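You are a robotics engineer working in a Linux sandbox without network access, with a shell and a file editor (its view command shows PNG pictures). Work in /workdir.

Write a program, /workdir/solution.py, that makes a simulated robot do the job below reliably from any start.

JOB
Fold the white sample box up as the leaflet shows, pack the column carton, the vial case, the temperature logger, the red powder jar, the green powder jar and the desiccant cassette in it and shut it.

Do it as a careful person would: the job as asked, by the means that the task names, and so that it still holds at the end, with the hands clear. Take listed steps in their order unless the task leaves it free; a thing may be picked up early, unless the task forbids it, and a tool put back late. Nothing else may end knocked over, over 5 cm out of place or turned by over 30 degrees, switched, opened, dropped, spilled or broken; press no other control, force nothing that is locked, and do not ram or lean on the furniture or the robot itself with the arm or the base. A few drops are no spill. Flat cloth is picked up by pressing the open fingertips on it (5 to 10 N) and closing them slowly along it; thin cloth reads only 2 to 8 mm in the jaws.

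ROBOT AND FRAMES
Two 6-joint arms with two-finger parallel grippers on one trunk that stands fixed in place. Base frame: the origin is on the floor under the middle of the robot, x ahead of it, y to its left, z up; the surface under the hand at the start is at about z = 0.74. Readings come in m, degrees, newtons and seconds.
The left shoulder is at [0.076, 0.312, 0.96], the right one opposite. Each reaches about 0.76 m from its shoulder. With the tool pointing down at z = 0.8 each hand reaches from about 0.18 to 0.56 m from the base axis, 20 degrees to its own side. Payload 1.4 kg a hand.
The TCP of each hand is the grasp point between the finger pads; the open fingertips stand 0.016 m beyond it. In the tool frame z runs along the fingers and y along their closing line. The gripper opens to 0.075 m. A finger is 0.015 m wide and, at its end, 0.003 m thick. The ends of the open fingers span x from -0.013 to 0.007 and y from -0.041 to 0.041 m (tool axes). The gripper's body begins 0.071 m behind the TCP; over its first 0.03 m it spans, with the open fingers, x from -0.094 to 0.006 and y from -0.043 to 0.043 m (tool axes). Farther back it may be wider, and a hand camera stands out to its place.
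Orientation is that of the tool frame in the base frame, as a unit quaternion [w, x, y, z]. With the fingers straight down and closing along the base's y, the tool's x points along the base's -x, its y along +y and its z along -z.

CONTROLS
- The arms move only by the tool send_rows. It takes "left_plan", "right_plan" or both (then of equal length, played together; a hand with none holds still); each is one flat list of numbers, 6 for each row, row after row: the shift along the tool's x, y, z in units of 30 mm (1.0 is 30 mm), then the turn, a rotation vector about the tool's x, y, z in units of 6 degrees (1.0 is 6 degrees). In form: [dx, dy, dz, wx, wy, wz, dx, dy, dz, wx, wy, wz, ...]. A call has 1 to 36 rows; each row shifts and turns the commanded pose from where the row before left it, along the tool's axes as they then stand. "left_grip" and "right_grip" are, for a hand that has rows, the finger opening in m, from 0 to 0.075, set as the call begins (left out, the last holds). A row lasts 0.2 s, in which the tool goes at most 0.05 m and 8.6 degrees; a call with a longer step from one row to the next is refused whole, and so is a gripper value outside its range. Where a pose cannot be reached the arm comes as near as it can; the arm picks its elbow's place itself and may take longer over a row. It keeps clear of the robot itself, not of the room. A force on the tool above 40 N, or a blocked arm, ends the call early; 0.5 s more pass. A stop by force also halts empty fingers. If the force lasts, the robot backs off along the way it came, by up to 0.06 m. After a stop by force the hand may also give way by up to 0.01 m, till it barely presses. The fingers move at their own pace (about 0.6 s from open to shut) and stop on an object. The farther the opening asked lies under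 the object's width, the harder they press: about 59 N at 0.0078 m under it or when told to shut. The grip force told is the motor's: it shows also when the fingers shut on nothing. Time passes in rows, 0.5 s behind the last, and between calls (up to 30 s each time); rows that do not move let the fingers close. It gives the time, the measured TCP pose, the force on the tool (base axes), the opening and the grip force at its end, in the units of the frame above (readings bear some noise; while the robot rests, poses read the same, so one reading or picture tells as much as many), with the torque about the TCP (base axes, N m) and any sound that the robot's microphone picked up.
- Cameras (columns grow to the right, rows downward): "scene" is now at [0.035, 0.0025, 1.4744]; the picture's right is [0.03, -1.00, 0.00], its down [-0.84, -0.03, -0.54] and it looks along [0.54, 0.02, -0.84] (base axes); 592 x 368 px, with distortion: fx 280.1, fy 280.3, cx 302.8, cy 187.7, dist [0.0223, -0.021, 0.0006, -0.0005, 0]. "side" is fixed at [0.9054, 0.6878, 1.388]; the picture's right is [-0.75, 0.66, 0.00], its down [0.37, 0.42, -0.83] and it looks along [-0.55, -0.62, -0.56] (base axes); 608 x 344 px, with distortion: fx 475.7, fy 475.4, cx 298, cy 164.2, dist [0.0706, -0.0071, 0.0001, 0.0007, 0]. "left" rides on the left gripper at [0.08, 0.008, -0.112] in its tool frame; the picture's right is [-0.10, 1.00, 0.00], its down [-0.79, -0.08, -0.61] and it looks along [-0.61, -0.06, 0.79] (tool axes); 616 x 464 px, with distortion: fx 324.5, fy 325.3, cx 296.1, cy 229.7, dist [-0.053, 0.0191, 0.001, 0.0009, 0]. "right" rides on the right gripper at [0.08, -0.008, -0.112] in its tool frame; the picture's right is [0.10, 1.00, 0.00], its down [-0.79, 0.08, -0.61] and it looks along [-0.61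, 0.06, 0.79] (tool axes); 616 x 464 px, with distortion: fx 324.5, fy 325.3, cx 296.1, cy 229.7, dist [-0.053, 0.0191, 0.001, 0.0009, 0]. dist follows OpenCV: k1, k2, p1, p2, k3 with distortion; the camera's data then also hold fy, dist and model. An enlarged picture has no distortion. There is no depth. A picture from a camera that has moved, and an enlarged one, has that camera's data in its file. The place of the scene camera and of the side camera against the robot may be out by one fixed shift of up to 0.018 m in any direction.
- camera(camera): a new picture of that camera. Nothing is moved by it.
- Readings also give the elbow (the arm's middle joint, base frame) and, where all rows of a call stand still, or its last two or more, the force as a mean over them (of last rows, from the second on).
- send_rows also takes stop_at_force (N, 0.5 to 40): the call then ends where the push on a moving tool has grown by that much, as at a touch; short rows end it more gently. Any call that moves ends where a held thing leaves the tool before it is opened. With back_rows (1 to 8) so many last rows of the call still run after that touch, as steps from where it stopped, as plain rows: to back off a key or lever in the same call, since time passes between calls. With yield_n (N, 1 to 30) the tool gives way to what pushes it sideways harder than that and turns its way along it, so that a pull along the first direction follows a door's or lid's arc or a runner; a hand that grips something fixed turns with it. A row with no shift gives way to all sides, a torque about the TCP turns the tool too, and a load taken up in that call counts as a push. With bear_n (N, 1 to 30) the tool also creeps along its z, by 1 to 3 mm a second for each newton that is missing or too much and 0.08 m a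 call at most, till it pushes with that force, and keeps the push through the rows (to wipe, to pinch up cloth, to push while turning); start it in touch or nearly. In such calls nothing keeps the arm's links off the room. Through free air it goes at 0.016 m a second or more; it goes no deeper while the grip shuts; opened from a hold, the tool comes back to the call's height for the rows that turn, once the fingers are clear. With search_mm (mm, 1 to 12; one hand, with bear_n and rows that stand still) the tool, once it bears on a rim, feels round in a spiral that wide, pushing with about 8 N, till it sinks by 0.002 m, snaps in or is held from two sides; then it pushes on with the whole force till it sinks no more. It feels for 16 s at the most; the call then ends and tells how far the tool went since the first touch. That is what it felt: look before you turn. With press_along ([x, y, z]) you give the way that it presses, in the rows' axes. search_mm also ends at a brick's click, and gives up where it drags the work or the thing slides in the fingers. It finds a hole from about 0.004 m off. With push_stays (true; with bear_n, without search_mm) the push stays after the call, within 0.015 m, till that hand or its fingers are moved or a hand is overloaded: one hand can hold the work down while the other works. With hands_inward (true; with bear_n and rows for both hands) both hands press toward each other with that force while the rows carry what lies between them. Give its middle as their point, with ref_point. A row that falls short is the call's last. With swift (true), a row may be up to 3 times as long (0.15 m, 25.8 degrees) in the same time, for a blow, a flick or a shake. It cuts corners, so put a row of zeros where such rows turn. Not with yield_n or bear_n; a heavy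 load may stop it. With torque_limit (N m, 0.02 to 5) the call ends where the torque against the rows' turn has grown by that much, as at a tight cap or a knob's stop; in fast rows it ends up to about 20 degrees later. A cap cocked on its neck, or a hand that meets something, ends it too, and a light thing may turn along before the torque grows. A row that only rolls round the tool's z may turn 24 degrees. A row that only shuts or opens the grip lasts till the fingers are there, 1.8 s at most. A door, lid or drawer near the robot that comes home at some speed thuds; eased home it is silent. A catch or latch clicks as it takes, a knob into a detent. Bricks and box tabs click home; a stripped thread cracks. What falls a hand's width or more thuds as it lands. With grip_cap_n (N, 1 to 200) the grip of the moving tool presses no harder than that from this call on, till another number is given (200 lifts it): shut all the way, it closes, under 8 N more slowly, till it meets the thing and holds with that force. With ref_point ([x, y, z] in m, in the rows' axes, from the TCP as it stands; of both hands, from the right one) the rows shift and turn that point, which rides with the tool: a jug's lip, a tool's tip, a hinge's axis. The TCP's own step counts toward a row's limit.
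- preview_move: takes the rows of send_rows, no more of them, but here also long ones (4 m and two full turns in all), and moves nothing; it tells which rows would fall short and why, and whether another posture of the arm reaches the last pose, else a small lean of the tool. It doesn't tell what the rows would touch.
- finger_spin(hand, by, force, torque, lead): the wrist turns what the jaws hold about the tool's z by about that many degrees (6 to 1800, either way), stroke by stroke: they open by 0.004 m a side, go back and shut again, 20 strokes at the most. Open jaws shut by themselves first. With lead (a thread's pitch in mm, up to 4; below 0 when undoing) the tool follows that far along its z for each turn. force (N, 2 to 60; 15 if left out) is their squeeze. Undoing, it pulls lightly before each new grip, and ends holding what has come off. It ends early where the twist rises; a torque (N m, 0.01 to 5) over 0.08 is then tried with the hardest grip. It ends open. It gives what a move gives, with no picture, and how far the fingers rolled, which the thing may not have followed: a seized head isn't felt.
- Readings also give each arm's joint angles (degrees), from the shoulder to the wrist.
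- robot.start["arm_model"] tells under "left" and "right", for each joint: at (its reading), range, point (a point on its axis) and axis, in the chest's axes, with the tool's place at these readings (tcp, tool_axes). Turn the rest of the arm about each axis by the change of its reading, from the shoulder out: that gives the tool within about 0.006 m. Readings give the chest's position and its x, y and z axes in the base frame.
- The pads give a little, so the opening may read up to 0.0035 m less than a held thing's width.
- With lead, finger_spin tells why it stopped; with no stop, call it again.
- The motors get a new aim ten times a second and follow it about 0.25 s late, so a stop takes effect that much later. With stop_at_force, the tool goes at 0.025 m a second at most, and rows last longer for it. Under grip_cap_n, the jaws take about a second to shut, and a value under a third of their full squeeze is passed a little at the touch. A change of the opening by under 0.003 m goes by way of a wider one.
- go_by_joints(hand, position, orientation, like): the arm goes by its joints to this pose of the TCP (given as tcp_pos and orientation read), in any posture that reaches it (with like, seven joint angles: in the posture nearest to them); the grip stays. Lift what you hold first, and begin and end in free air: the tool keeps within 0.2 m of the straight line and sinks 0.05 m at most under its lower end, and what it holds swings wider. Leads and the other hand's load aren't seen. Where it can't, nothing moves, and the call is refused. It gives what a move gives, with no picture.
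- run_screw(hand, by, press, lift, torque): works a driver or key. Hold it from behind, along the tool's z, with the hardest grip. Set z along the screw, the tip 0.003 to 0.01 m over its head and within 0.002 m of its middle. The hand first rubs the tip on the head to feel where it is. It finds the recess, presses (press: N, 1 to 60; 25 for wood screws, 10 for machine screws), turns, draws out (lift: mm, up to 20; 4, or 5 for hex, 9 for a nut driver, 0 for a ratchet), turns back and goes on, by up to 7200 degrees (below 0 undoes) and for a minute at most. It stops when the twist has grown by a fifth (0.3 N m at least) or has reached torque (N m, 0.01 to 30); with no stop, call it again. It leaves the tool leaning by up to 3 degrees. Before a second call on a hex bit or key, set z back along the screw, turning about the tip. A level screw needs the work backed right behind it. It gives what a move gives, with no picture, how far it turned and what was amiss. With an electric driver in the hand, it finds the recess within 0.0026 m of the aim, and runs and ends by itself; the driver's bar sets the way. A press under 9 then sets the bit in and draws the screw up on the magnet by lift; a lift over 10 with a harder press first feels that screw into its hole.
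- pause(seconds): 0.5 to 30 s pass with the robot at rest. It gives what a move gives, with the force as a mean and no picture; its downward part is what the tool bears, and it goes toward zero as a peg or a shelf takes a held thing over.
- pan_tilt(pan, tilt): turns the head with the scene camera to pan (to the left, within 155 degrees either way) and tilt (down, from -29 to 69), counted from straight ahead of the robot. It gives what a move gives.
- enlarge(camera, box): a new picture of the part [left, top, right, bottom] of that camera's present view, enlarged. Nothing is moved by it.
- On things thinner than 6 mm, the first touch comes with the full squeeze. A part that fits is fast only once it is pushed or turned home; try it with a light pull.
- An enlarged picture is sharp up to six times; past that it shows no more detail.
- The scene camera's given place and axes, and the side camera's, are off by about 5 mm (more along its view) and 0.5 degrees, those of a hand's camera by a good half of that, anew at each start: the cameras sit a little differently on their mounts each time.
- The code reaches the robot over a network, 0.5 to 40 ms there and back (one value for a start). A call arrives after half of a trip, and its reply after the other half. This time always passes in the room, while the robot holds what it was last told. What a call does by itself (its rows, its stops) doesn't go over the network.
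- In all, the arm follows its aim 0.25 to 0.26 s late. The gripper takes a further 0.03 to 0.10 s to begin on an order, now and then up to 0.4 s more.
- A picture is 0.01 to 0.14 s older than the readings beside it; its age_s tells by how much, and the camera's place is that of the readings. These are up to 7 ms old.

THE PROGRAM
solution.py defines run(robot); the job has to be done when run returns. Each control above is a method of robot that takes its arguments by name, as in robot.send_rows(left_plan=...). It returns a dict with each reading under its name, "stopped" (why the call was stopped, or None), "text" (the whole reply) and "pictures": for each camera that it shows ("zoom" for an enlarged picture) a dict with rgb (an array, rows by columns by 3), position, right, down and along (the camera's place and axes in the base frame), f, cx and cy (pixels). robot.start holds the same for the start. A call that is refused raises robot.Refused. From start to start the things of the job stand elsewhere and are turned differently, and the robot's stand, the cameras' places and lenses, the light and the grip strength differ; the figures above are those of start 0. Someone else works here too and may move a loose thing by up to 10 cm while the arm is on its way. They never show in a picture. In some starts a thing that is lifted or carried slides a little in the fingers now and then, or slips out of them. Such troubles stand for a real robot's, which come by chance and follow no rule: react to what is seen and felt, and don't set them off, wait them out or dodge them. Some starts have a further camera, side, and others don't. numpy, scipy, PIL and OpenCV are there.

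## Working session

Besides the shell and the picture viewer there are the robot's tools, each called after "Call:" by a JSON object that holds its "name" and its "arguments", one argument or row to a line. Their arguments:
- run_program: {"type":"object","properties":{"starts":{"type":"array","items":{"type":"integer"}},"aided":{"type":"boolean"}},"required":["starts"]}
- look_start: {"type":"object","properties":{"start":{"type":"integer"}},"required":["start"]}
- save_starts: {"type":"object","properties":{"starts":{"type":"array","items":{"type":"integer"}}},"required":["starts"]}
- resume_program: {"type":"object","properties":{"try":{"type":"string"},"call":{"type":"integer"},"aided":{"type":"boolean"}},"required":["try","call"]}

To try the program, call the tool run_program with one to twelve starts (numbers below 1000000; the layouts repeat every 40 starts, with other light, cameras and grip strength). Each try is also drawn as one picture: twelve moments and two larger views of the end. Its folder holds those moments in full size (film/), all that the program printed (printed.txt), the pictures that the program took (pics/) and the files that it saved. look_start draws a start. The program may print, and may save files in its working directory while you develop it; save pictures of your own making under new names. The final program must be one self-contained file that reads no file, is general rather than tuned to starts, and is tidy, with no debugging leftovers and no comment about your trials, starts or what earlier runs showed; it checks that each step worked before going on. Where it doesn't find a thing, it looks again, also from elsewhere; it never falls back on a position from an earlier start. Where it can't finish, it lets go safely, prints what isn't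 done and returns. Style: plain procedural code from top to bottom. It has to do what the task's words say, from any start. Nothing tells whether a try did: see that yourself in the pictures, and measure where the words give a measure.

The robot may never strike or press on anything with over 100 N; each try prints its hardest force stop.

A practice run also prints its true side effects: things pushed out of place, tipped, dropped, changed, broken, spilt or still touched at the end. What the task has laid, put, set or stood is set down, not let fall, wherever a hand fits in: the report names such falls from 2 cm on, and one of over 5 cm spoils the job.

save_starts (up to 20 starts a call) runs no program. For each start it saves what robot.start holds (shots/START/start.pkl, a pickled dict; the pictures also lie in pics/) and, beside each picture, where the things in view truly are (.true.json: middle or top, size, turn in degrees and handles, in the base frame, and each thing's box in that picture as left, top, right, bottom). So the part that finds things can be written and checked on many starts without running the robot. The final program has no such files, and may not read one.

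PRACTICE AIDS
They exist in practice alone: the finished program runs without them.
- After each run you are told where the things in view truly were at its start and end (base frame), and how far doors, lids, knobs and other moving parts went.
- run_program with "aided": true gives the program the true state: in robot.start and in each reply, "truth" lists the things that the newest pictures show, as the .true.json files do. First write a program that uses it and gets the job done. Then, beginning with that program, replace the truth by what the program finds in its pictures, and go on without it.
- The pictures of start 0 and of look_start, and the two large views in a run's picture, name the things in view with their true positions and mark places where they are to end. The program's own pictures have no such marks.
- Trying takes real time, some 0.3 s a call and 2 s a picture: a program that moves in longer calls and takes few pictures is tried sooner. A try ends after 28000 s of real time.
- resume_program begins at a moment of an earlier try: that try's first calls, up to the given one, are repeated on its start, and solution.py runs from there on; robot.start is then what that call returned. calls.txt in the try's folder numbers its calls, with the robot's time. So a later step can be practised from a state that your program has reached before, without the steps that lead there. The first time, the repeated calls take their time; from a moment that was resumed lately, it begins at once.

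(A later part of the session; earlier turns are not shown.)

```bash
cd /workdir && cat src/f_look.py src/h_shift.py src/j_ears.py
```

```text
# ---------------------------------------------------------------- seeing the box
# The hinged model's cut edges and folds are laid over a picture; the state that meets the most of its edges is the true one.

NAMES = list(PANELS)
PARENTS = np.array([NAMES.index(PANELS[name][0] or name) for name in NAMES])
STEP, DARKER, FLUTES = range(3)     # an edge shows as a step either way, as a step into the dark, or as the brown line of the cut board
BOUNDS = np.array([(outline.min(0), outline.max(0)) for *_, outline in PANELS.values()])


def edge_table():
    """Points along the panels' borders: the panel's number, the point, the outward normal, and whether it lies on the panel's crease."""
    rows = []
    for index, (name, (parent, crease, out, outline)) in enumerate(PANELS.items()):
        children = [child for child in PANELS.values() if child[0] == name]
        for a, b in zip(outline, np.roll(outline, -1, 0)):
            normal = unit(np.cross(b - a, Z))
            normal *= np.sign(normal @ (a - outline.mean(0)))
            count = int(norm(b - a) / 4.5)
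            for point in (a + (b - a) * (i + 0.5) / count for i in range(count)):
                if parent and not any(abs((point - child[1]) @ child[2]) < 0.1 for child in children):
                    rows.append((index, point, normal, abs((point - crease) @ out) < 0.1))
    return [np.array(column) for column in zip(*rows)]


EDGES = edge_table()


def moved_by(names):
    """The numbers of the panels that move with some creases."""
    moved = set()
    for index, name in enumerate(NAMES):
        if name in names or PARENTS[index] in moved:
            moved.add(index)
    return sorted(moved)


def box_edges(view, place, angles, unknown=()):
    """The edges that a camera sees: points, the way across each in the picture, weights, and how each shows."""
    poses = [panel_pose(name, place, angles) for name in NAMES]
    origins, turns = np.array([pose[0] for pose in poses]), np.array([pose[1] for pose in poses])
    index, points, normals, fold = EDGES
    camera = view['pose'][0]
    R = turns[index]
    points, normals, faces = origins[index] + np.einsum('nij,nj->ni', R, points), np.einsum('nij,nj->ni', R, normals), R[:, :, 2]
    eye = camera - points
    eye /= np.linalg.norm(eye, axis=1)[:, None]
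    others = turns[PARENTS[index], :, 2]
    facing, open_cut = np.sum(faces * eye, 1), ~fold & (np.sum(normals * eye, 1) > 0.3)
    convex = np.minimum(facing, np.sum(others * eye, 1)) < 0
    front = faces * np.sign(facing)[:, None]
    aside = np.where(fold[:, None], (faces + others) * np.where(convex, -0.9, 1.3)[:, None], front * CARD / 2)
    weights = np.where(fold, (np.sum(faces * others, 1) < 0.85) * np.where(convex, 0.7, 0.3), 1) * ~np.isin(index, unknown)
    # Take out what the other panels or the robot's plate hide.
    local, lens = (points - origins[:, None]) @ turns, np.einsum('ki,kij->kj', camera - origins, turns)[:, None]
    part = (CARD / 2 - local[..., 2]) / (lens[..., 2] - local[..., 2])
    hit = (local + part[..., None] * (lens - local))[..., :2]
    hides = (part * norm(camera - points[0]) > 4.5) & (part < 1) & np.all((hit > BOUNDS[:, None, 0, :2]) & (hit < BOUNDS[:, None, 1, :2]), -1)
    hides[list(unknown)] = hides[index, np.arange(len(index))] = False
    pixels = project(view, points)
    seen = (weights > 0) & ~hides.any(0) & (points[:, 0] + eye[:, 0] * (PLATE[1][2] - points[:, 2]) / eye[:, 2] > PLATE[1][0])
    seen &= np.all((pixels > 0) & (pixels < view['rgb'].shape[1::-1]), 1)
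    along = project(view, points + np.cross(normals, faces)) - pixels
    length = np.linalg.norm(along, axis=1) + 1e-9
    across = along[:, ::-1] * vec(1, -1) / length[:, None]
    across *= np.sign(np.sum(across * (project(view, points + normals - front) - pixels), 1))[:, None]
    weights = weights * length / length.max()
    cut, apart = seen & open_cut, np.interp(np.abs(facing), (0.03, 0.12), (0.5, 1))
    groups = ((seen, points + aside, weights * apart, np.where(open_cut & (np.abs(facing) > 0.15), DARKER, STEP)),
              (cut, points - aside, weights * apart * 0.6, np.full(len(cut), STEP)), (cut, points, weights, np.full(len(cut), FLUTES)))
    return [np.concatenate(column) for column in zip(*[(at[use], across[use], weight[use], kind[use]) for use, at, weight, kind in groups])]


def slopes(view, blur):
    """The picture's contrast per pixel, to the right and downward, and its thin brown lines."""
    levels = cv2.GaussianBlur(np.log(view['rgb'] @ vec(0.1, 0.4, 0.5) + 25).astype(np.float32), (0, 0), blur)
    blue = cv2.GaussianBlur(np.log(view['rgb'][..., 2] + np.float32(12)), (0, 0), 0.7)
    lines = cv2.GaussianBlur(cv2.morphologyEx(blue, cv2.MORPH_BLACKHAT, np.ones((7, 7))), (0, 0), blur)
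    slope = np.stack([*np.gradient(levels)[::-1], np.maximum(lines - 0.03, 0) * 0.4], -1) * np.float32(np.hypot(blur, 0.7))
    slope[:2] = slope[-2:] = slope[:, :2] = slope[:, -2:] = 0
    clear = np.ones(levels.shape, np.uint8)
    for *middle, radius in np.vstack([arm_spheres(hand, where(hand), opening(hand)) for hand in HANDS]):
        depth = max((middle - view['pose'][0]) @ view['pose'][1][:, 2], 100)
        cv2.circle(clear, project(view, middle).astype(int).tolist(), int((radius + 6) * view['f'][0] / depth), 0, -1)
    return slope * clear[..., None]


def evidence(view, slope, edges, shifts=np.zeros((1, 3))):
    """How well some edges show in the picture, for each of some shifts of the box."""
    points, across, weights, kind = edges
    pixels = project(view, points + shifts[:, None]).astype(np.float32)
    found = cv2.remap(slope, pixels[..., 0], pixels[..., 1], cv2.INTER_LINEAR)
    step = found[..., 0] * across[:, 0] + found[..., 1] * across[:, 1]
    step = np.where(kind == DARKER, -step, np.abs(step)) - 0.6 * np.abs(found[..., 0] * across[:, 1] - found[..., 1] * across[:, 0])
    step = np.where(kind == FLUTES, found[..., 2], np.maximum(step, 0))
    return (step / (step + 0.07) - 0.22) @ weights


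def match_box(view, place, names, reach, twist):
    """The place of the box, up to `reach` mm and `twist` degrees from a guess, going by the panels whose angles are known."""
    slope = slopes(view, 2)
    grid = np.array([(x, y, 0) for x in range(-reach, reach + 1, 4) for y in range(-reach, reach + 1, 4)], float)
    best = (-np.inf, place)
    for angle in np.arange(-twist, twist + 0.1, 1.5):
        edges = [column[::2] for column in box_edges(view, place + Z * angle, state['angles'], moved_by(names))]
        scores = evidence(view, slope, edges, grid)
        if scores.max() > best[0]:
            best = scores.max(), place + Z * angle + grid[np.argmax(scores)]
    return best[1]


def climb(worth, start, steps):
    """Improve some numbers one at a time, in ever smaller steps."""
    best, value = np.array(start, float), worth(start)
    for step in np.concatenate([np.diag(steps) * scale for scale in (1, 1, 0.5, 0.5, 0.25)]):
        for way in (1, -1):
            while (better := worth(best + step * way)) > value:
                best, value = best + step * way, better
    return best, value


HEM = 'front wall', 'wall top', 'inner wall'
LID = 'back wall', 'lid'


def likely_angles(names):
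    """The states that some creases may be in."""
    if names == HEM:
        return [(89, 85, 94)] + [(front, top, both - top) for front in range(0, 92, 4) for top in (3, 28) for both in range(40, 130, 5)]
    if names[:2] == LID:
        states = [(back, both - back) for back in range(0, 95, 5) for both in np.arange(back - 6, back + (25 if back < 60 else 95), 1.5)]
        flap = state['angles']['lid flap']
        return [(back, lid, 90 if back + lid > 168 else min(flap, 80))[:len(names)] for back, lid in states]
    if len(names) == 3:
        return [(wall, ear, ear) for wall in range(-4, 103, 2) for ear in ((0, -10, -20, -30, -42) if wall > 72 else (0,))]
    return [(angle,) for angle in range(-46 if 'ear' in names[0] else -10, 112, 2)]


def fit_box(view, place, names):
    """The box's place and the named creases' angles that fit a picture best, and the share of the edges that were found."""
    walls = [side + ' wall' for side in SIDES if side + ' wall' not in names and state['angles'][side + ' wall'] > 60]

    def angles(numbers):
        return {**state['angles'], **dict(zip(list(names) + walls, numbers[3:]))}

    def worth(numbers, slope, unknown=()):
        return evidence(view, slope, box_edges(view, numbers[:3], angles(numbers), unknown))[0]

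    sharp, soft = slopes(view, 0.8), slopes(view, 1.5)
    place, _ = climb(lambda numbers: worth(numbers, sharp, moved_by(names)), place, (2, 2, 0.6))
    options = sorted(likely_angles(names), key=lambda option: -worth(vec(*place, *option), soft)) if names else [()]
    starts = []
    for option in options[:40]:
        if len(starts) < 3 and all(norm(np.subtract(option, other)) > 7 for other in starts):
            starts.append(option)
    fits = [climb(lambda numbers: worth(numbers, sharp), vec(*place, *option), (1, 1, 0.3) + (2,) * len(names)) for option in starts]
    numbers = vec(*max(fits, key=lambda fit: fit[1])[0], *(state['angles'][wall] for wall in walls))
    numbers, value = climb(lambda numbers: worth(numbers, sharp), numbers, (1, 1, 0.3) + (1,) * len(names) + (3,) * len(walls))
    return numbers[:3], angles(numbers), value / box_edges(view, numbers[:3], angles(numbers))[2].sum()


def box_view(place, reach, names=()):
    """An enlarged picture of the box and of `reach` mm round it."""
    corners = np.vstack([panel_corners(name, place) for name in PANELS])
    if 'lid' in names:
        corners = np.vstack([corners] + [on_box(x, y, z) for x in (-100, 100) for y, z in ((-260, 170), (-90, 215), (90, 60))])
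    return scene_view(np.vstack([corners + vec(x, y, 15) for x in (-reach, reach) for y in (-reach, reach)]))


def look(*names, expected=None):
    """Clear the view and measure the box's place and the angles of the named creases."""
    park(*HANDS)
    place = state['place'] if expected is None else expected
    fits = []
    for reach, twist in ((32, 6), (140, 36)):
        view = box_view(place, reach, names)
        fits.append(fit_box(view, match_box(view, place, names, reach, twist), names))
        sighted(view, place, names, *fits[-1])
        if fits[0][2] > 0.8 * state['share']:
            break
    found, angles, share = max(fits, key=lambda fit: fit[2])
    if share < 0.12:
        raise Trouble('the box was lost from view')
    if norm((found - fits[0][0]) * vec(1, 1, 3)) > 6:
        state.update(place=found, share=0)
        return look(*names)
    found, angles, share = fits[0]
    state.update(place=found, angles=angles, share=share)


def glance(*names):
    """Measure the box's place past the hands, leaving out the panels that the named creases move."""
    view = box_view(state['place'], 20)
    sharp = slopes(view, 0.8)
    rough = match_box(view, state['place'], names, 20, 4.5)
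    state['place'], value = climb(lambda place: evidence(view, sharp, box_edges(view, place, state['angles'], moved_by(names)))[0], rough, (2, 2, 0.6))
    sighted(view, rough, (), state['place'], state['angles'], value / 100)


# ---------------------------------------------------------------- moving the box to where a step has room

HANDY = vec(395, -200, 0)       # where both arms reach the box best


def wall_pose(name, side, height, place):
    """The tool astride a side wall, its fingertips `height` mm up the wall."""
    p, R = panel_pose(name, place, {name: max(state['angles'][name], 75)})
    _, point, out, _ = PANELS[name]
    up, inward = R @ out, R @ Z
    axes = np.array([np.cross(side * inward, -up), side * inward, -up]).T
    return p + R @ point + up * height - axes @ TIP, axes


def bottom_pose(spot, spin, height, place):
    """The open fingertips `height` mm over a spot of the box's bottom."""
    p, B = box_pose(place)
    R = B @ turn(Z * spin) @ DOWN
    return p + B @ vec(*spot, CARD + height) - R @ TIP, R


def best_hold(places):
    """A way to take the box along through some places: the poses above and along the way, whether a wall is gripped, and the margin."""
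    holds = [([wall_pose(side + ' wall', way, height, place) for height, place in [(95, places[0])] + [(26, place) for place in places]], True)
             for side in SIDES if state['angles'][side + ' wall'] > 60 for way in (1, -1)]
    if state['angles']['front wall'] < 20 and places[0][2] == places[-1][2]:
        holds += [([bottom_pose((x, -30), spin, height, place) for height, place in [(80, places[0])] + [(0, place) for place in places]], False)
                  for x in (0, -40, 40) for spin in (0, 45)]
    poses, gripped = first_fit(holds, lambda hold: room('right', hold[0], 40))
    return poses, gripped, room('right', poses, 40)


def places_to(goal):
    return [state['place'] + (goal - state['place']) * t for t in np.linspace(0, 1, 5)]


def shift_box(goal):
    """Slide the box to a new place, by a wall or with the fingertips pressed on its bottom."""
    (above, *way), gripped, _ = best_hold(places_to(goal))
    if gripped:
        if swing('right', above, grip=36, grip_cap_n=200) and arrive('right', way[0], step=20, within=2) and set_grip('right', 0, grip_cap_n=25):
            glide('right', way[1:], step=10, swivel=3)
        set_grip('right', 36, rows=2, grip_cap_n=200)
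    elif swing('right', above, grip=75, grip_cap_n=200) and glide('right', [raised(way[0], 8), way[0]], [np.zeros(3), -Z * 6], step=12):
        pull = unit(way[-1][0] - way[0][0]) * 3
        if glide('right', way[1:], -Z * 6 + pull, step=7):
            glide('right', way[-1:], -Z * 6 + pull + np.clip(way[-1][0] - where('right')[0], -25, 25) * vec(0.16, 0.16, 0), rest=3)
    lift_off('right', 75)
    look(expected=goal)


def box_free(place):
    """How far the box, at some place, is from the other things."""
    outlines = [panel_corners(name, place) for name in PANELS]
    points = np.vstack([a + (np.roll(a, 1, 0) - a) * t for a in outlines for t in (0, 0.25, 0.5, 0.75)])
    return free_round(points[points[:, 0] > state['table edge']])


def on_table(*points):
    """How far some points keep from the table's edge and from other things."""
    return min(np.min(np.array(points)[:, 0]) - state['table edge'] + 6, free_round(np.array(points)) + 6)


def make_room(margin, needed=6):
    """Move the box, if need be, to a place where `margin()` is good."""
    def worth(place):
        now = state['place']
        weight = box_pose(place)[0] + box_pose(place)[1] @ vec(0, -75, 0)
        value = min(min(weight[0], place[0]) - state['table edge'] - 50, box_free(place) + 6)
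        if value > 0:
            state['place'] = place
            value = min(value, margin())
            state['place'] = now
        if value > 0:
            way = places_to(place)
            value = min(value, best_hold(way)[2] + 10, 20 * (min(box_free(between) for between in way[1:-1]) - min(box_free(now), 4) + 2))
        return value

    def cost(place):
        return norm((place - state['place']) * vec(1, 0.7, 3)) + 0.8 * norm((place - HANDY) * vec(1, 0.7, 4))

    for _ in range(3):
        if margin() >= needed:
            return
        flat = max(state['angles'][side + ' wall'] for side in SIDES) <= 60
        turns = [state['place'][2]] if flat else range(-24, 25, 8)
        places = sorted((vec(x, y, angle) for x in range(320, 501, 12) for y in range(-368, 25, 28) for angle in turns), key=cost)
        cheapest = cost(places[0])
        goal = first_fit(places[:900], lambda place: worth(place) - 0.03 * max(cost(place) - cheapest - 60, 0), needed + 5)
        log('  make room', round(margin()), goal, round(worth(goal)))
        if worth(goal) < margin() + 3 or norm((goal - state['place']) * vec(1, 1, 3)) < 8:
            return
        state['shifts'] += 1
        if state['shifts'] > 30:
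            raise Trouble('no good place was found for the box')
        shift_box(goal)


# ---------------------------------------------------------------- the ears

EARS = ('near', 'front'), ('near', 'back'), ('far', 'back'), ('far', 'front')


def ear_name(ear):
    return '%s %s ear' % ear


def ear_pose(ear, way, angle, height=26, lead=0):
    """The tool astride an ear that is turned by `angle`. `way` tells whether the fingers' straight edge faces the ear's end or its crease;
    `lead` turns the tool further than the ear."""
    name, wall = ear_name(ear), ear[0] + ' wall'
    p, R = panel_pose(name, angles={name: angle, wall: 85})
    out, up = PANELS[name][2], X * SIDES[ear[0]]
    axes = panel_pose(name, angles={name: angle + lead, wall: 85})[1] @ np.array([way * out, np.cross(-up, way * out), -up]).T
    return p + R @ (up * (101.5 + height) + out * (83.1 + 41 + way * 9) + Z * CARD / 2) - axes @ TIP, axes


def ear_foot(ear):
    """The spot under the ear's wall on which the hand bears down."""
    return on_box(SIDES[ear[0]] * 101.5, 15 if ear[1] == 'front' else -15, 0)


def ear_room(ear, way, lead):
    start = state['angles'][ear_name(ear)]
    poses = ear_pose(ear, way, start, 85, lead), ear_pose(ear, way, 150), ear_pose(ear, way, 70), ear_pose(ear, way, start, 26, lead)
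    support = on_table(ear_foot(ear)) - 14
    return support if support < -15 else min(support, room('right', poses, 10))


def best_ear_grip(ear):
    return first_fit([(way, lead) for lead in (0, 12, 24) for way in (-1, 1)], lambda grip: ear_room(ear, *grip), 8)


def turn_ear(ear):
    """Clamp an ear and turn it far round its crease, bearing down through it so that the box stays put."""
    start = state['angles'][ear_name(ear)]
    foot = ear_foot(ear)
    way, lead = best_ear_grip(ear)

    def turn_to(angles, press, **options):
        poses = [ear_pose(ear, way, angle) for angle in angles]
        return glide('right', poses, [wrench(R, -Z * press, R.T @ (foot - p)) for p, R in poses], step=10, swivel=7.5, **options)

    if (swing('right', ear_pose(ear, way, start, 85, lead), grip=40, grip_cap_n=200)
            and glide('right', [ear_pose(ear, way, start, 26, lead)], step=15, rest=0) and set_grip('right', 0, rows=4, grip_cap_n=55)
            and turn_to([start + lead], 7) and turn_to(np.linspace(start + lead, 148, 10)[1:], 7, rest=25)):
        turn_to((130, 110, 90), 5, rest=0)
    p, R = where('right')
    glide('right', [(p, R), (p, R), (p - R[:, 2] * 65, R)], step=12, grip=25, grip_cap_n=200, rest=0)
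    regain('right')


def fold_ears():
    for _ in range(3):
        for ear in EARS:
            todo = [other for other in EARS if state['angles'][ear_name(other)] < 78]
            if ear in todo:
                if ear_room(ear, *best_ear_grip(ear)) < 5:
                    make_room(lambda: least(ear_room(other, *best_ear_grip(other)) for other in todo), 5)
                    make_room(lambda: ear_room(ear, *best_ear_grip(ear)), 5)
                turn_ear(ear)
                look(ear_name(ear))
    if min(state['angles'][ear_name(ear)] for ear in EARS) < 68:
        raise Trouble('the ears would not stay in')
```

```bash
cd /workdir && cat src/k_front.py src/l_pack.py
```

```text
# ---------------------------------------------------------------- the front wall and its inner wall
# The right hand holds the front wall upright, the left one tucks the inner wall down round the ears and clamps it,
# and the right one presses the wall top until the tabs click into their slots.

def stand_front(crease, goal):
    """Raise the front wall to an angle and hold it there."""
    pin = min(widest_pin(crease), 33)
    if not straddle(crease, pin):
        return False
    if crease['angle'] < 40:
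        steps = ((30, goal),)
        ready = (bear(crease, [(pin, 75, -2)], 22, share=0.8)
                 and bear(crease, [(pin, 67, -2)], 22, share=0.8, grip=jaw_opening(crease, pin - 3, 20, 62), grip_cap_n=11, rest=2)
                 and roll_up(crease, (-2, 20), 22))
    else:
        steps = [(roll, angle) for roll, angle in ((12, 58), (24, 73)) if angle > crease['angle'] + 4] + [(34, goal)]
        ready = bear(crease, [(pin, 75, -2)], 17, 0.15, share=0.9)
    for roll, angle in steps:
        pin = bite_now(crease)[0]
        width = min(jaw_opening(crease, pin - 2, roll, angle), 72)
        ready = ready and bear(crease, [(pin, width, roll)], 18, 0.22, rest=2, grip=width, grip_cap_n=40)
        rlog(crease, 'F%d' % angle)
    return ready


def hem_pose(y, z, roll, width, lean=11):
    """The left tool with its inner fingertip at (y, z), near the front wall's near end."""
    R = box_axes() @ turn(-X * roll) @ turn(-Y * lean) @ DOWN
    return on_box(-81, y, z) - R @ vec(6, -width / 2, 16), R


def hem_top_pose(z):
    R = box_axes() @ turn(X * 6) @ turn(Y * 8) @ turn(-Z * 65) @ DOWN
    return on_box(84, 83, z) - R @ vec(-3, 0, 16), R


def hem_room():
    crease = crease_at('front wall', 1, 14)
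    plunge = hem_pose(72, 30, 22, 46)
    bent = loaded('left', plunge, wrench(plunge[1], box_axes() @ vec(0, 7, -5)))
    press = hem_top_pose(53)
    margins = (lambda: on_table(on_box(-83, 75, 0)), lambda: 485 - norm((press[0] - ARM_BASE['right'])[:2]),
               lambda: room('left', [hem_pose(74, 14, 2, 22, 3), hem_pose(74, 90, 2, 22, 3), plunge, bent, hem_pose(57, 62, 28, 46)], 46, park_pose('right')),
               lambda: room('right', [press, raised(press, 50), bite_pose(crease, 27, 52, 34), bite_pose(crease, 5, 75, -2, 115)], 52, park_pose('left')) - 5)
    return least(margin() for margin in margins)


def tuck_inner_wall():
    """Press the inner wall down along an arc and pinch it to the front wall."""
    if not arrive('left', hem_pose(63, 98, 28, 46), hem_pose(63, 80, 28, 46), step=15, within=2, grip=46):
        return False
    for angle, push in ((-8, 2), (8, 5), (25, 7), (42, 8), (58, 8)):
        y, z = 89 - 32 * cos(angle), 57 - 32 * sin(angle)
        pose = hem_pose(y, z, 28 if angle < 50 else 22, 46)
        load = wrench(pose[1], box_axes() @ vec(0, sin(max(angle, 0)), -cos(angle)) * push, vec(6, -23, 16))
        if not glide('left', [pose], [load], rest=2) or where('left')[0][2] > pose[0][2] + 15:
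            hemlog(y, z)
            return False
        hemlog(y, z)
    return (glide('left', [hem_pose(73, 27, 16, 28)], box_axes() @ vec(0, 6, -5), grip=28, grip_cap_n=55, rest=3)
            and glide('left', [hem_pose(75, 26, 12, 16)], box_axes() @ vec(0, 2, -6), grip=0, rest=3))


def leave_hem():
    """Draw the right hand out from beside the left one."""
    p, R = where('right')
    way = [(p + box_axes() @ vec(*by), R) for by in ((0, 0, 0), (7, 1, 14), (22, -6, 44), (40, -30, 74), (45, -100, 105))]
    return glide('right', way, step=12, rest=0, grip=opening('right') + 4, grip_cap_n=200)


def clamp_hem():
    """Take the hem deep between the left fingers."""
    for y, z, roll, width, push in ((78, 34, 4, 12, (0, 0, -5)), (74, 32, 2, 22, (0, 1, -2)), (74, 14, 2, 22, (0, 1, -7)), (79, 14, 0, 10, (0, 0, -5))):
        if not glide('left', [hem_pose(y, z, roll, width, 3)], box_axes() @ vec(*push), grip=width * (width > 20), grip_cap_n=200, rest=3):
            return False
        hemlog(y, z)
    return True


def press_hem():
    """Press the wall top down while the left fingers let the inner wall slip into its slots."""
    p, R = where('left')
    top = hem_top_pose(53)
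    top = top[0] + box_axes() @ Y * ((p + R @ TIP - on_box(0, 82, 0)) @ box_axes() @ Y), top[1]
    aside = top[0] + box_axes() @ vec(0, -90, 50), top[1]
    clicks = state['clicks']
    if (swing('right', aside, grip=0, grip_cap_n=20) and arrive('right', raised(top, 40), raised(top, 12), step=20, within=1.5)
            and glide('left', [(p, R)], grip=0, grip_cap_n=6, rest=3) and glide('right', [top], -Z * 10) and glide('right', [top], -Z * 29, rest=30)):
        hemlog(0, 29)
        for width in (15, 26, 0, 26):
            if not set_grip('left', width, rows=9, grip_cap_n=30) or state['clicks'] > clicks + 1:
                break
            hemlog(width, 0)
        set_grip('left', 30, rows=15, grip_cap_n=200)
    lift_off('right', 50)
    withdraw('right')


def hem_locked():
    angles = state['angles']
    return angles['front wall'] > 82 and angles['wall top'] > 74 and flap_angle('inner wall') > 168


def roll_in_front():
    for _ in range(9):
        if hem_locked():
            return
        if state['angles']['front wall'] < 13:
            crease_flap('inner wall', 72, 66, 60)
            crease_flap('front wall', 25, 18, 15)
        make_room(hem_room)
        state['most press'] = 25
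        crease = crease_at('front wall', 1, 14 if state['angles']['front wall'] > 38 else 20)
        if crease['angle'] <= 38:
            if stand_front(crease, 80):
                set_grip('right', None, rows=22)
            let_go(crease)
        else:
            checkpoint('front')
            swing('left', hem_pose(150, 115, 28, 44), grip=44, grip_cap_n=200)
            if stand_front(crease, 85) and tuck_inner_wall():
                hemlog(0, 1)
                if leave_hem() and clamp_hem():
                    press_hem()
                lift_off('left', 90, grip=30, grip_cap_n=200)
            else:
                peek('hem')
                p, R = where('left')
                glide('left', [(p, R), hem_pose(60, 62, 28, 46), hem_pose(63, 105, 28, 46), hem_pose(160, 125, 28, 46)], step=12, grip=46, rest=0)
                let_go(crease)
        look('front wall', 'wall top', 'inner wall')
    if not hem_locked():
        raise Trouble('the inner wall would not lock')


# ---------------------------------------------------------------- packing

PAD = vec(-3, 0, 8)


def grasp_pose(foot, heading, lean, roll, back, width):
    """The tool at a thing that stands on `foot`. `heading` is the way that the fingers' sloping edge faces, `back` the offset from the middle."""
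    R = turn(Z * heading) @ turn(X * roll) @ turn(-Y * lean) @ DOWN
    low = 2 + 10 * sin(lean) + 8 * cos(lean) + abs(sin(roll)) * (width / 2 + 3)
    return foot - turn(Z * heading) @ X * back + Z * low - R @ PAD, R


def put_pose(name, lean, roll, back):
    (_, width, _), place, _ = GOODS[name]
    return grasp_pose(on_box(*place, CARD), state['place'][2] - 90, lean, roll, back, width)


def packing_room():
    return least(room('left', [raised(put_pose(name, 24, 5, 0), up) for up in (0, 75)], 60, park_pose('right')) for name in GOODS)


def choose_grasp(name, found):
    """A grasp (heading, lean, roll, offset, roll when put down) that leaves the arm room at the thing and at its place in the box."""
    (length, width, _), foot = found['size'], found['foot']
    radial = atan2(*(foot - ARM_BASE['left'])[1::-1])
    headings = [found['heading'] + 180 * k for k in range(-2, 3)] if length > width else [-90, -60, -120, -30, 0, 30]
    headings = [heading for heading in headings if abs(heading - radial) < 112]
    grasps = [(heading, lean, roll * np.sign(radial - heading), back * (length - width), roll * np.sign(radial - heading) / 2 + more)
              for roll, back in ((0, 0), (0, 0.2), (6, 0.2), (12, 0.2), (18, 0.2), (24, 0.2)) for lean in (18, 26, 8)
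              for heading in headings for more in (0, 6)]

    def margin(grasp):
        heading, lean, roll, back, then = grasp
        poses = grasp_pose(foot, heading, lean, roll, back, width + 20), put_pose(name, lean, then, back)
        return room('left', [raised(pose, up) for pose in poses for up in (0, 75)], width + 25)

    return first_fit(grasps, margin, 8)


def holding(found):
    return abs(opening('left') - found['size'][1] - 1) < 7


def pick_up(name, found):
    """Take a thing in the left hand. Gives the grasp, or None if the thing isn't held."""
    for _ in range(3):
        heading, lean, roll, back, _ = grasp = choose_grasp(name, found)
        width = found['size'][1]
        above = raised(grasp_pose(found['foot'], heading, lean, roll, back, width + 20), 70)
        if not swing('left', above, grip=width + 24, grip_cap_n=200, rest=2):
            return None
        before, found = found, find_thing(name, hand_view('left'), found['size'])
        if found is None:
            return None
        turned = (found['heading'] - before['heading'] + 90) % 180 - 90 if found['size'][0] > found['size'][1] else 0
        if norm(found['foot'] - before['foot']) < 12 and abs(turned) < 12:
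            break
    else:
        return None
    pose = grasp_pose(found['foot'], heading + turned, lean, roll, back, width + 20)
    log('  grasp', name, np.round(grasp), room('left', [pose]).round())
    if arrive('left', raised(pose, 28), pose, step=15, within=1.5, tries=2) and set_grip('left', 0, rows=5, grip_cap_n=25) and holding(found):
        if glide('left', [raised(pose, 28)], step=10, rest=0) and holding(found):
            return grasp
    lift_off('left', 60, grip=width + 24, grip_cap_n=200)
    return None


def carry_in(name, found, grasp):
    """Carry the held thing low to the box and set it down in its place."""
    _, lean, _, back, roll = grasp
    put = put_pose(name, lean, roll, back)
    start = aim('left')
    if (move('left', raised(start, 42), step=25) and swing('left', raised(put, 68)) and holding(found)
            and arrive('left', raised(put, 28), step=15, within=2, tries=1) and holding(found)):
        arrive('left', raised(put, -0.5), step=7, within=3, tries=1)
        log('  down', (where('left')[0] - put[0]), wrist_force('left'))
        set_grip('left', found['size'][1] + 9, rows=2, grip_cap_n=200)
    elif holding(found):
        set_down()
    lift_off('left', max(TABLE + 95 - where('left')[0][2], 10))


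def set_down():
    """Lower whatever the left hand holds until it rests, and open the fingers."""
    regain('left')
    move('left', raised(aim('left'), TABLE + 20 - aim('left')[0][2]), step=8, stop_at_force=6)
    set_grip('left', opening('left') + 12, grip_cap_n=200)


def packed(name, found, slack):
    """Whether a thing lies flat in the box, within `slack` mm of its place and clear of where the wings and the flap come down."""
    corners = (thing_corners(found) - on_box(0, 0, 0)) @ box_axes()
    off = norm((found['foot'] - on_box(*GOODS[name][1], 0))[:2])
    return off < slack and np.abs(corners[:, 0]).max() < 92 and -88 < corners[:, 1].min() < corners[:, 1].max() < 70


def pack():
    tries = dict.fromkeys(GOODS, 0)
    while True:
        look()
        for name, found in find_things().items():
            if not packed(name, found, 11 + 8 * tries[name]):
                break
        else:
            return
        tries[name] += 1
        if tries[name] > 5:
            raise Trouble('the %s could not be packed' % name)
        grasp = pick_up(name, found)
        if grasp is not None:
            carry_in(name, found, grasp)
```

```bash
cd /workdir && cat src/m_lid.py dev.py g.py brief.py
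```

```text
# ---------------------------------------------------------------- the back wall and the lid

def flap_pose(back, lid, height):
    """The right tool astride the lid's flap, with the back wall and the lid at the given angles."""
    p, R = panel_pose('lid flap', angles={**state['angles'], 'back wall': back, 'lid': lid})
    axes = R @ turn(X * 90) @ turn(-Y * 12) @ DOWN
    return p + R @ (PANELS['lid flap'][1] - Y * height) - axes @ TIP, axes


def sweep_pose(back, lid, reach=24):
    """The closed right jaws behind the lid's top end, `reach` mm past it."""
    p, R = panel_pose('lid', angles={'back wall': back, 'lid': lid})
    roll = np.interp(back + lid, (45, 100, 150), (45, 20, 10))
    axes = box_axes() @ turn(X * roll) @ turn(-Y * np.interp(back + lid, (30, 80, 130, 165), (10, 25, 25, 10))) @ DOWN
    down = box_axes() @ turn(X * min(roll - 13, 90 - back - lid)) @ -Z
    return p + R @ vec(0, -297.4, 0) + down * reach - axes @ vec(0, 3, 16), axes


def lid_top_pose(lid, along):
    """The closed right fingertips on the lid, `along` mm from its hinge."""
    p, R = panel_pose('lid', angles={'back wall': 90, 'lid': lid})
    axes = box_axes() @ turn(X * 25) @ turn(-Y * 10) @ DOWN
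    return p + R @ vec(0, -135.1 - along, -1) - axes @ TIP, axes


def left_tips_pose(x, y, z, roll):
    """The closed left fingertips at a point of the box, with the hand leaning toward the tray."""
    R = box_axes() @ turn(-X * roll) @ DOWN
    return on_box(x, y, z) - R @ TIP, R


def tuck_pose(lid, flap, along):
    """The closed left fingertips on the flap's outer face."""
    p, R = panel_pose('lid flap', angles={'back wall': 90, 'lid': lid, 'lid flap': flap})
    return left_tips_pose(*box_axes().T @ (p + R @ vec(0, -297.4 - along, -1) - on_box(0, 0, 0)), 52)


def lid_room():
    right = [sweep_pose(*step) for step in ((14, 0), (55, 12), (90, 15), (90, 30))] + [lid_top_pose(45, 130), lid_top_pose(90, 110)]
    if state['angles']['back wall'] < 25:
        right += [flap_pose(0, 0, 90), flap_pose(0, 0, 16), flap_pose(40, 14, 16)]
    left = left_tips_pose(-20, -10, 3, 35), left_tips_pose(0, 91, 42, 58), left_tips_pose(0, 160, 110, 58), tuck_pose(71, 102, 31)
    margins = (packing_room, lambda: room('right', right, 10, park_pose('left')) + 4, lambda: room('left', left, 10, park_pose('right')),
               lambda: on_table(on_box(-50, -10, 0)))
    return least(margin() for margin in margins)


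def sweep(steps, push=1.6, **options):
    pushes = [box_axes() @ vec(0, sin(back + lid), cos(back + lid)) * push for back, lid in steps]
    return glide('right', [sweep_pose(*step) for step in steps], pushes, step=10, swivel=5, **options)


def get_behind_lid(back, lid):
    p, R = sweep_pose(back, lid)
    behind = box_axes() @ -Y * 28
    return (swing('right', (p + behind - R[:, 2] * 30 + Z * 50, R), grip=0, grip_cap_n=20)
            and glide('right', [(p + behind, R), (p, R)], step=15, swivel=7, rest=0))


def leave_lid():
    """Draw the right hand back from behind the lid."""
    p, R = where('right')
    glide('right', [(p + box_axes() @ vec(0, -45, 15), R)], step=25, rest=0)
    regain('right')


def raise_lid():
    """The left fingertips hold the bottom down while the right hand lifts the lid by its flap and then pushes it up from behind."""
    for _ in range(3):
        make_room(lid_room)
        on = left_tips_pose(-20, -10, CARD, 35)
        back, lid = state['angles']['back wall'], state['angles']['lid']
        ready = (swing('left', raised(on, 90), grip=0, grip_cap_n=20)
                 and glide('left', [raised(on, 8), on, on], [np.zeros(3), np.zeros(3), -Z * 14], step=12))
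        if ready and back + lid < 11:
            ready = (swing('right', flap_pose(back, lid, 90), grip=40, grip_cap_n=200) and arrive('right', flap_pose(back, lid, 16), step=20, within=2)
                     and set_grip('right', 0, rows=4, grip_cap_n=25) and opening('right') > 1)
            steps = (8, 8), (22, 14), (45, 14)
            ready = (ready and glide('right', [flap_pose(*step, 16) for step in steps],
                                     [box_axes() @ vec(0, sin(step[0]), cos(step[0])) * 1.5 for step in steps], step=10, rest=12)
                     and glide('right', [flap_pose(24, 3, 16)], step=12, rest=0))
            p, R = where('right')
            glide('right', [(p, R), (p, R), (p - R[:, 2] * 45, R), (p - R[:, 2] * 45 + Z * 30, R)], step=12, grip=45, grip_cap_n=200, rest=0)
            back, lid = 14, 0
        if ready and get_behind_lid(back, lid):
            if sweep([step for step in ((22, 6), (35, 12), (55, 14), (75, 14), (90, 17)) if step[0] > back], rest=20):
                sweep([(75, 14), (50, 6), (40, 0)], 0, rest=0)
            leave_lid()
        lift_off('left', 95)
        look('back wall', 'lid')
        if state['angles']['back wall'] > 28:
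            return
    raise Trouble('the lid would not stay up')


def lower_lid():
    """Bring the lid down to just above the front wall, with the left fingertips keeping the box from sliding."""
    back, lid = state['angles']['back wall'], state['angles']['lid']
    if not (swing('left', left_tips_pose(0, 130, 100, 58), grip=0, grip_cap_n=20)
            and arrive('left', left_tips_pose(0, 110, 42, 58), left_tips_pose(0, 91, 42, 58), step=15, within=2) and get_behind_lid(back, lid)):
        return False
    steps = [step for step in ((60, 14), (78, 14), (90, 16), (90, 30)) if sum(step) > back + lid + 4]
    if steps and not sweep(steps, rest=0):
        return False
    for lid, along in ((45, 130), (58, 118), (70, 110)):
        if lid == 70 and not glide('left', [left_tips_pose(0, 135, 50, 58), left_tips_pose(0, 135, 100, 58)], step=15, rest=0):
            return False
        pose = lid_top_pose(lid, along)
        if not glide('right', [pose], box_axes() @ vec(0, cos(lid), -sin(lid)) * 1.2, step=8, rest=2) or where('right')[0][2] > pose[0][2] + 9:
            return False
        say(lid)
    return True


def tuck_flap():
    """Push the flap in behind the front wall while the lid comes down."""
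    start = min(state['angles']['lid flap'], 80)
    if not arrive('left', tuck_pose(71, start - 25, 34), step=15, within=2):
        return False
    for flap, push in ((start - 5, 1), (88, 3 + (77 - start) / 8), (103, 5 + (77 - start) / 8)):
        if not glide('left', [tuck_pose(71, flap, 31)], box_axes() @ vec(0, cos(70 + flap), -sin(70 + flap)) * push, rest=2):
            return False
        say('tuck')
    goal = lid_top_pose(80, 110)
    done = glide_both({'right': [goal], 'left': [tuck_pose(76, 103, 30)]}, {'right': -Z * 3, 'left': box_axes() @ -Y * push})
    say('down')
    return done and where('right')[0][2] < goal[0][2] + 4


def lid_shut():
    angles = state['angles']
    return angles['back wall'] > 84 and angles['back wall'] + angles['lid'] > 176 and angles['lid flap'] > 70


def shut_lid():
    for _ in range(4):
        make_room(lid_room, 0)
        tucked = state['angles']['back wall'] + state['angles']['lid'] > 166 and state['angles']['lid flap'] > 70
        if tucked:
            tucked = swing('right', raised(lid_top_pose(80, 110), 50), grip=0, grip_cap_n=20)
        else:
            tucked = lower_lid() and tuck_flap()
            if not tucked: peek('lid')
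            p, R = where('left')
            glide('left', [(p + box_axes() @ vec(0, 30, 15), R), (p + box_axes() @ vec(0, 110, 70), R)], step=20, rest=0)
        if tucked and glide('right', [lid_top_pose(91, 110)], -Z * 6, rest=2) and glide('right', [lid_top_pose(91, 110)], -Z * 11, rest=30):
            lift_off('right', 70)
        else:
            glide('right', [lid_top_pose(45, 130), sweep_pose(90, 16), sweep_pose(60, 14), sweep_pose(40, 8)], step=15, swivel=7, rest=0)
            leave_lid()
        look('back wall', 'lid', 'lid flap')
        if lid_shut():
            return
    raise Trouble('the lid would not stay shut')


# ================================================================ DEV ONLY
import pickle as _pk, time as _tm, os as _os, glob as _gl
np.set_printoptions(suppress=True, linewidth=200, precision=1)
_LOG = open('log.txt', 'w')
def log(*a):
    _LOG.write(' '.join(str(x) for x in a) + '\n'); _LOG.flush()
_SHORT = {'right side': 'nS', 'left side': 'fS', 'right front ear': 'nFE', 'left front ear': 'fFE', 'right back ear': 'nBE', 'left back ear': 'fBE', 'front wall': 'F', 'wall top': 'T', 'inner wall': 'I', 'back wall': 'B', 'lid': 'L', 'right lid wing': 'nW', 'left lid wing': 'fW', 'lid flap': 'LF'}
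_DEV = dict(end=_tm.time() + 600, calls=0, truth=[], pics=0)
class _Proxy:
    def __init__(self, robot):
        self._r = robot; self.start = robot.start; self.Refused = robot.Refused
        _DEV['truth'] = robot.start.get('truth') or []
    def __getattr__(self, name):
        f = getattr(self._r, name)
        def g(**kw):
            if _tm.time() > _DEV['end']: raise TimeoutError()
            try: r = f(**kw)
            except self.Refused as e:
                log('  REFUSED', name, e); raise
            finally: _DEV['calls'] += 1
            if r.get('truth'): _DEV['truth'] = r['truth']
            if name in ('send_rows', 'go_by_joints'):
                extra = [l for l in r['text'].split('\n') if not l.startswith(('stop', 't:', 'left_', 'right_', 'chest', 'head', 'left joints', 'right joints'))]
                if extra: log('  #%d TEXT' % _DEV['calls'], extra)
                if r['stopped']: log('  #%d STOP' % _DEV['calls'], r['stopped'][11:70], 'of', len(kw.get('right_plan') or kw.get('left_plan') or []) // 6)
            return r
        return g
def true_place():
    for t in _DEV['truth']:
        if t['name'] == 'white sample box':
            return vec(t['centre'][0] * 1000, t['centre'][1] * 1000, (t['yaw']) % 360 - 180)
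def true_angles():
    known = state.setdefault('_angles', {k: 0.0 for k in _SHORT.values()})
    known.update({_SHORT[t['name'][17:]]: t['now'] for t in _DEV['truth'] if 'now' in t and t['name'][17:] in _SHORT})
    return known
def tinfo():
    seen = [_SHORT.get(t['name'][17:]) for t in _DEV['truth']]
    out = ' '.join(('%s=%.0f' if kv[0] in seen else '%s~%.0f') % kv for kv in true_angles().items() if abs(kv[1]) > 0.6)
    for t in _DEV['truth']:
        if t['name'] == 'white sample box': out += ' box %s' % true_place() + (' tilt %s' % t['tilt'] if t['tilt'] else '')
    return out
def show(hand, tag='', local=(0, 0, 16)):
    c, B = box_pose(state['place']); p, R = where(hand); r = state['reply']; a = aim(hand)
    log('#%d' % _DEV['calls'], tag, hand[0], 'tip', B.T @ (p + R @ vec(*local) - c), 'lag', B.T @ (p - a[0]), B.T @ rotvec(R @ a[1].T), 'F', wrist_force(hand), 'o %.1f g %.0f |' % (opening(hand), r[hand + '_grip_force']), tinfo())
def checkpoint(name):
    name += '%d' % _DEV['calls']
    _pk.dump(({k: v for k, v in state.items() if k not in ('robot', 'reply')}, _DEV['calls']), open('ck_%s.pkl' % name, 'wb'))
    log('CHECKPOINT', name, 't', state['reply']['t'])
def restore(robot, run, name):
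    s, _DEV['calls'] = _pk.load(open('/workdir/runs/%s/ck_%s.pkl' % (run, name), 'rb'))
    state['push'] = {h: np.zeros(6) for h in HANDS}; state.update(s); state['push'] = {h: np.resize(np.append(v, np.zeros(3)), 6) for h, v in state['push'].items()}; state['robot'] = robot; state['reply'] = robot.start; state.setdefault('clicks', 0)
def snap(cam, pt=(0, 0, 0), half=150):
    c, B = box_pose(state['place']); P = c + B @ vec(*pt)
    if cam in HANDS: return state['robot'].camera(camera=cam)
    pts = P + np.array([[x, y, z] for x in (-1, 1) for y in (-1, 1) for z in (-0.3, 0.3)]) * half
    if cam == 'scene': return scene_view(pts)
    v = state['side']; q = project(v, pts); H, W = v['gray'].shape
    lo, hi = q.min(0), q.max(0); hw = min(max(hi[0] - lo[0], (hi[1] - lo[1]) * W / H) / 2 * 0.8, W / 2); hh = hw * H / W
    m = np.clip((lo + hi) / 2, (hw, hh), (W - hw, H - hh))
    return state['robot'].enlarge(camera='side', box=[int(m[0] - hw), int(m[1] - hh), int(m[0] + hw), int(m[1] + hh)])
def at(pt, R, local=(0, 0, 16)):
    c, B = box_pose(state['place']); R = B @ R
    return c + B @ vec(*pt) - R @ vec(*local), R
def tool(spin, lean=0, toward=0):
    """box-frame orientation: spin about z, then top of the tool leans `lean` deg toward azimuth `toward`"""
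    return turn(vec(-sin(toward), cos(toward), 0) * lean) @ turn(Z * spin) @ DOWN
def margin(hand, pose): return inverse(hand, to_read(hand, pose))[1]
def bx(v): return box_pose(state['place'])[1] @ vec(*v)
def tip(hand, local=(0, 0, 16)):
    c, B = box_pose(state['place']); p, R = where(hand); return B.T @ (p + R @ vec(*local) - c)
def wrist_force(hand):
    """sideways force that the tips exert, from the lag of the soft wrist joints (box axes)"""
    q = inverse(hand, reading(hand))[0]; dq = inverse(hand, state['command'][hand])[0] - q
    (p, R), pts, ax = chain(hand, q)
    J = np.cross(ax, (p + R @ Z * 16 - pts) / 1000); w = 1 / (np.radians(JOINT_LAG) * JOINT_STIFFNESS + 0.02)
    F = np.linalg.lstsq(J * w[:, None], np.radians(dq) * JOINT_STIFFNESS * w, rcond=None)[0]
    return box_pose(state['place'])[1].T @ F
_LONG = dict(nS='near wall', fS='far wall', nFE='near front ear', fFE='far front ear', nBE='near back ear', fBE='far back ear', F='front wall', T='wall top', I='inner wall', B='back wall', L='lid', nW='near wing', fW='far wing', LF='lid flap')
def sync():
    if true_place() is not None: state['place'] = true_place() + (0, 0.7, 0.3)
    state['angles'] = {_LONG[k]: v for k, v in true_angles().items()}
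def _unused(): pass
def record(kind, view, **more):
    n = _DEV['calls']; _os.makedirs('looks', exist_ok=True)
    _pk.dump(dict(kind=kind, view={k: v for k, v in view.items() if k != 'gray'}, before=dict(place=state['place'], angles=dict(state['angles'])), truth=_DEV['truth'],
                  known=dict(true_angles()), hands={h: where(h) for h in HANDS}, **more), open('looks/%04d.pkl' % n, 'wb'))
def sighted(view, place, names, found, angles, share):
    n = _DEV['calls']; _os.makedirs('looks', exist_ok=True)
    _pk.dump(dict(view={k: v for k, v in view.items() if k != 'gray'}, place=place, before=dict(state['angles']), names=names, found=found, angles=angles, truth=_DEV['truth']), open('looks/%04d.pkl' % n, 'wb'))
    short = {v: k for k, v in _LONG.items()}; tp = true_place()
    log('  look #%d t%.0f' % (n, state['reply']['t']), ' '.join('%s=%.0f' % (short[k], angles[k]) for k in names), '(%s)' % fresh(' '.join(short[k] for k in names)), found.round(), '%.2f' % share,
        '' if tp is None or norm((found - tp) * vec(1, 1, 3)) < 4 else 'ERR %s' % (found - tp))
def true_thing(name):
    for t in _DEV['truth']:
        if t['name'] == name: return dict(foot=vec(t['centre'][0], t['centre'][1], t['foot_top_z'][0]) * 1000, heading=t['yaw'], size=GOODS[name][0])
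def spotted(name, view, best):
    t, f = true_thing(name), best[1]; hand = 'hand' in view
    err = None if not (t and f) else vec(*(f['foot'] - t['foot'])[:2], (f['heading'] - t['heading'] + 90) % 180 - 90 if 'jar' not in name else 0)
    if hand or not f or (err is not None and norm(err) > 5) or f['size'] != GOODS[name][0]:
        _pk.dump(dict(view={k: v for k, v in view.items() if k != 'gray'}, name=name, truth=_DEV['truth'], place=state['place']), open('looks/t%04d%s.pkl' % (_DEV['calls'], name[:3]), 'wb'))
        log('  spot #%d' % _DEV['calls'], name[:5], 'hand' if hand else '', '%.1f' % best[0], err, f and f['size'] != GOODS[name][0] and 'SIDE' or '')
def peek(tag):
    log('  peek #%d' % _DEV['calls'], tag); _os.makedirs('looks', exist_ok=True); r = state['reply']
    for cam in ('side', 'scene'):
        if cam in state:
            v = snap(cam, (0, 40, 50), 130); cv2.imwrite('looks/p%04d_%s.png' % (_DEV['calls'], cam), (v['rgb'] if 'rgb' in v else v['pictures']['zoom']['rgb'])[..., ::-1])
def say(tag): log('  ', tag, fresh('B L LF'), (true_place() - state['place']).round() if true_place() is not None else '', 'R', tip('right')[1:].round(), 'L', tip('left')[1:].round())
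_DEV['trace'] = False
def trace(crease, tag):
    if tag[:2] == '--': log(tag, 'side', crease['side'], 'a%.0f' % crease['angle'], 'room %.0f' % bite_room(crease), 'P%.0f' % state['most press']); return
    short = {v: k for k, v in _LONG.items()}
    log('     %s d%.0f o%.0f r%.0f' % (tag[:8], *bite_now(crease)), 'f%.0f' % norm(force('right')), fresh(short[crease['name']]), '' if true_place() is None else 'b%.0f' % ((true_place() - state['place'])[:2] @ crease['out'][:2]))
def guarded(f):
    def run(robot):
        try: f(robot)
        except Exception as e:
            import traceback; log(traceback.format_exc()[-700:])
    return run
def fresh(keys):
    seen = [_SHORT.get(t['name'][17:]) for t in _DEV['truth']]; A = true_angles()
    return ' '.join('%s=%.0f' % (k, A[k]) for k in keys.split() if k in seen)
def hemlog(y, z):
    w = opening('left'); t = tip('left', (6, -w / 2, 16)); R = box_axes().T @ where('left')[1]
    log('#%d' % _DEV['calls'], 'goal %.0f,%.0f at %.0f,%.0f roll%.0f' % (y, z, t[1], t[2], atan2(-R[1, 2], -R[2, 2])), 'F', wrist_force('left').round(), 'o%.0f g%.0f' % (w, state['reply']['left_grip_force']), fresh('F T I nS fS nFE fFE'), (true_place() - state['place']).round() if true_place() is not None else '')
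def earlog(side, end):
    log('   #%d' % _DEV['calls'], side, end, fresh('nS fS nFE fFE nBE fBE'), (true_place() - state['place']).round() if true_place() is not None else '')
def rlog(crease, tag):
    pin, w, roll = bite_now(crease)
    log('#%d' % _DEV['calls'], tag, 'd%.1f o%.1f r%.1f g%.0f' % (pin, w, roll, state['reply']['right_grip_force']), fresh('F T I nS fS nFE fFE'), (true_place() - state['place']).round() if true_place() is not None else '')
def staged(robot, ck=None, first=0, last=99, until=0):
    robot = _Proxy(robot); t0 = _tm.time(); _DEV['end'] = until
    if ck: restore(robot, *ck)
    else:
        begin(robot)
        if 'side' in robot.start['pictures']: pic = robot.start['pictures']['side']; state['side'] = make_view(pic, given_pose(pic))
    for index, (name, step) in list(enumerate(STEPS))[first:last]:
        try: step()
        except TimeoutError:
            log('TIMEOUT in', name); return
        except Trouble as e:
            log('TROUBLE', e, tinfo()); checkpoint('trouble'); let_go_safely(); return
        checkpoint('s%d_' % (index + 1)); log('   real %.0f cpu %.0f' % (_tm.time() - t0, _tm.process_time()))
    print('DONE')
run = guarded(run)
import sys,re,glob
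run,stage=sys.argv[1],sys.argv[2]
for d in sorted(glob.glob('runs/%s_*'%run)):
    if len(sys.argv)>3 and d.split('start')[1] not in sys.argv[3:]: continue
    t=open(d+'/log.txt').read(); parts=re.split(r'CHECKPOINT s\d_.*\n.*\n',t); k=int(stage)-1
    if k>=len(parts): continue
    out=[]
    for l in parts[k].split('\n'):
        m=re.match(r'  look #\d+ t\d+ (.*?) ?\((.*?)\) \[(.*?)\] (\S+)(.*)',l)
        if l.startswith('--'): out.append('|'+l.split()[4])
        elif m: out.append((m[1]+('(%s)'%m[2].split('=')[-1] if m[2] else '') if m[1] else '@'+','.join(x.rstrip('.') for x in m[3].split()))+(' ERR' if m[5].strip() else ''))
        elif 'STOP' in l: out.append('STOP'+('f' if 'force' in l else 'b'))
        elif l.startswith('     ') and out and re.search(r'[A-Z]=(-?\d+)',l):
            a=re.search(r'[A-Z]=(-?\d+)',l)[1]
            if out[-1].startswith('^'): out[-1]='^%d'%max(int(a),int(out[-1][1:]))
            else: out.append('^'+a)
    print(d[9:],' '.join(out))
```

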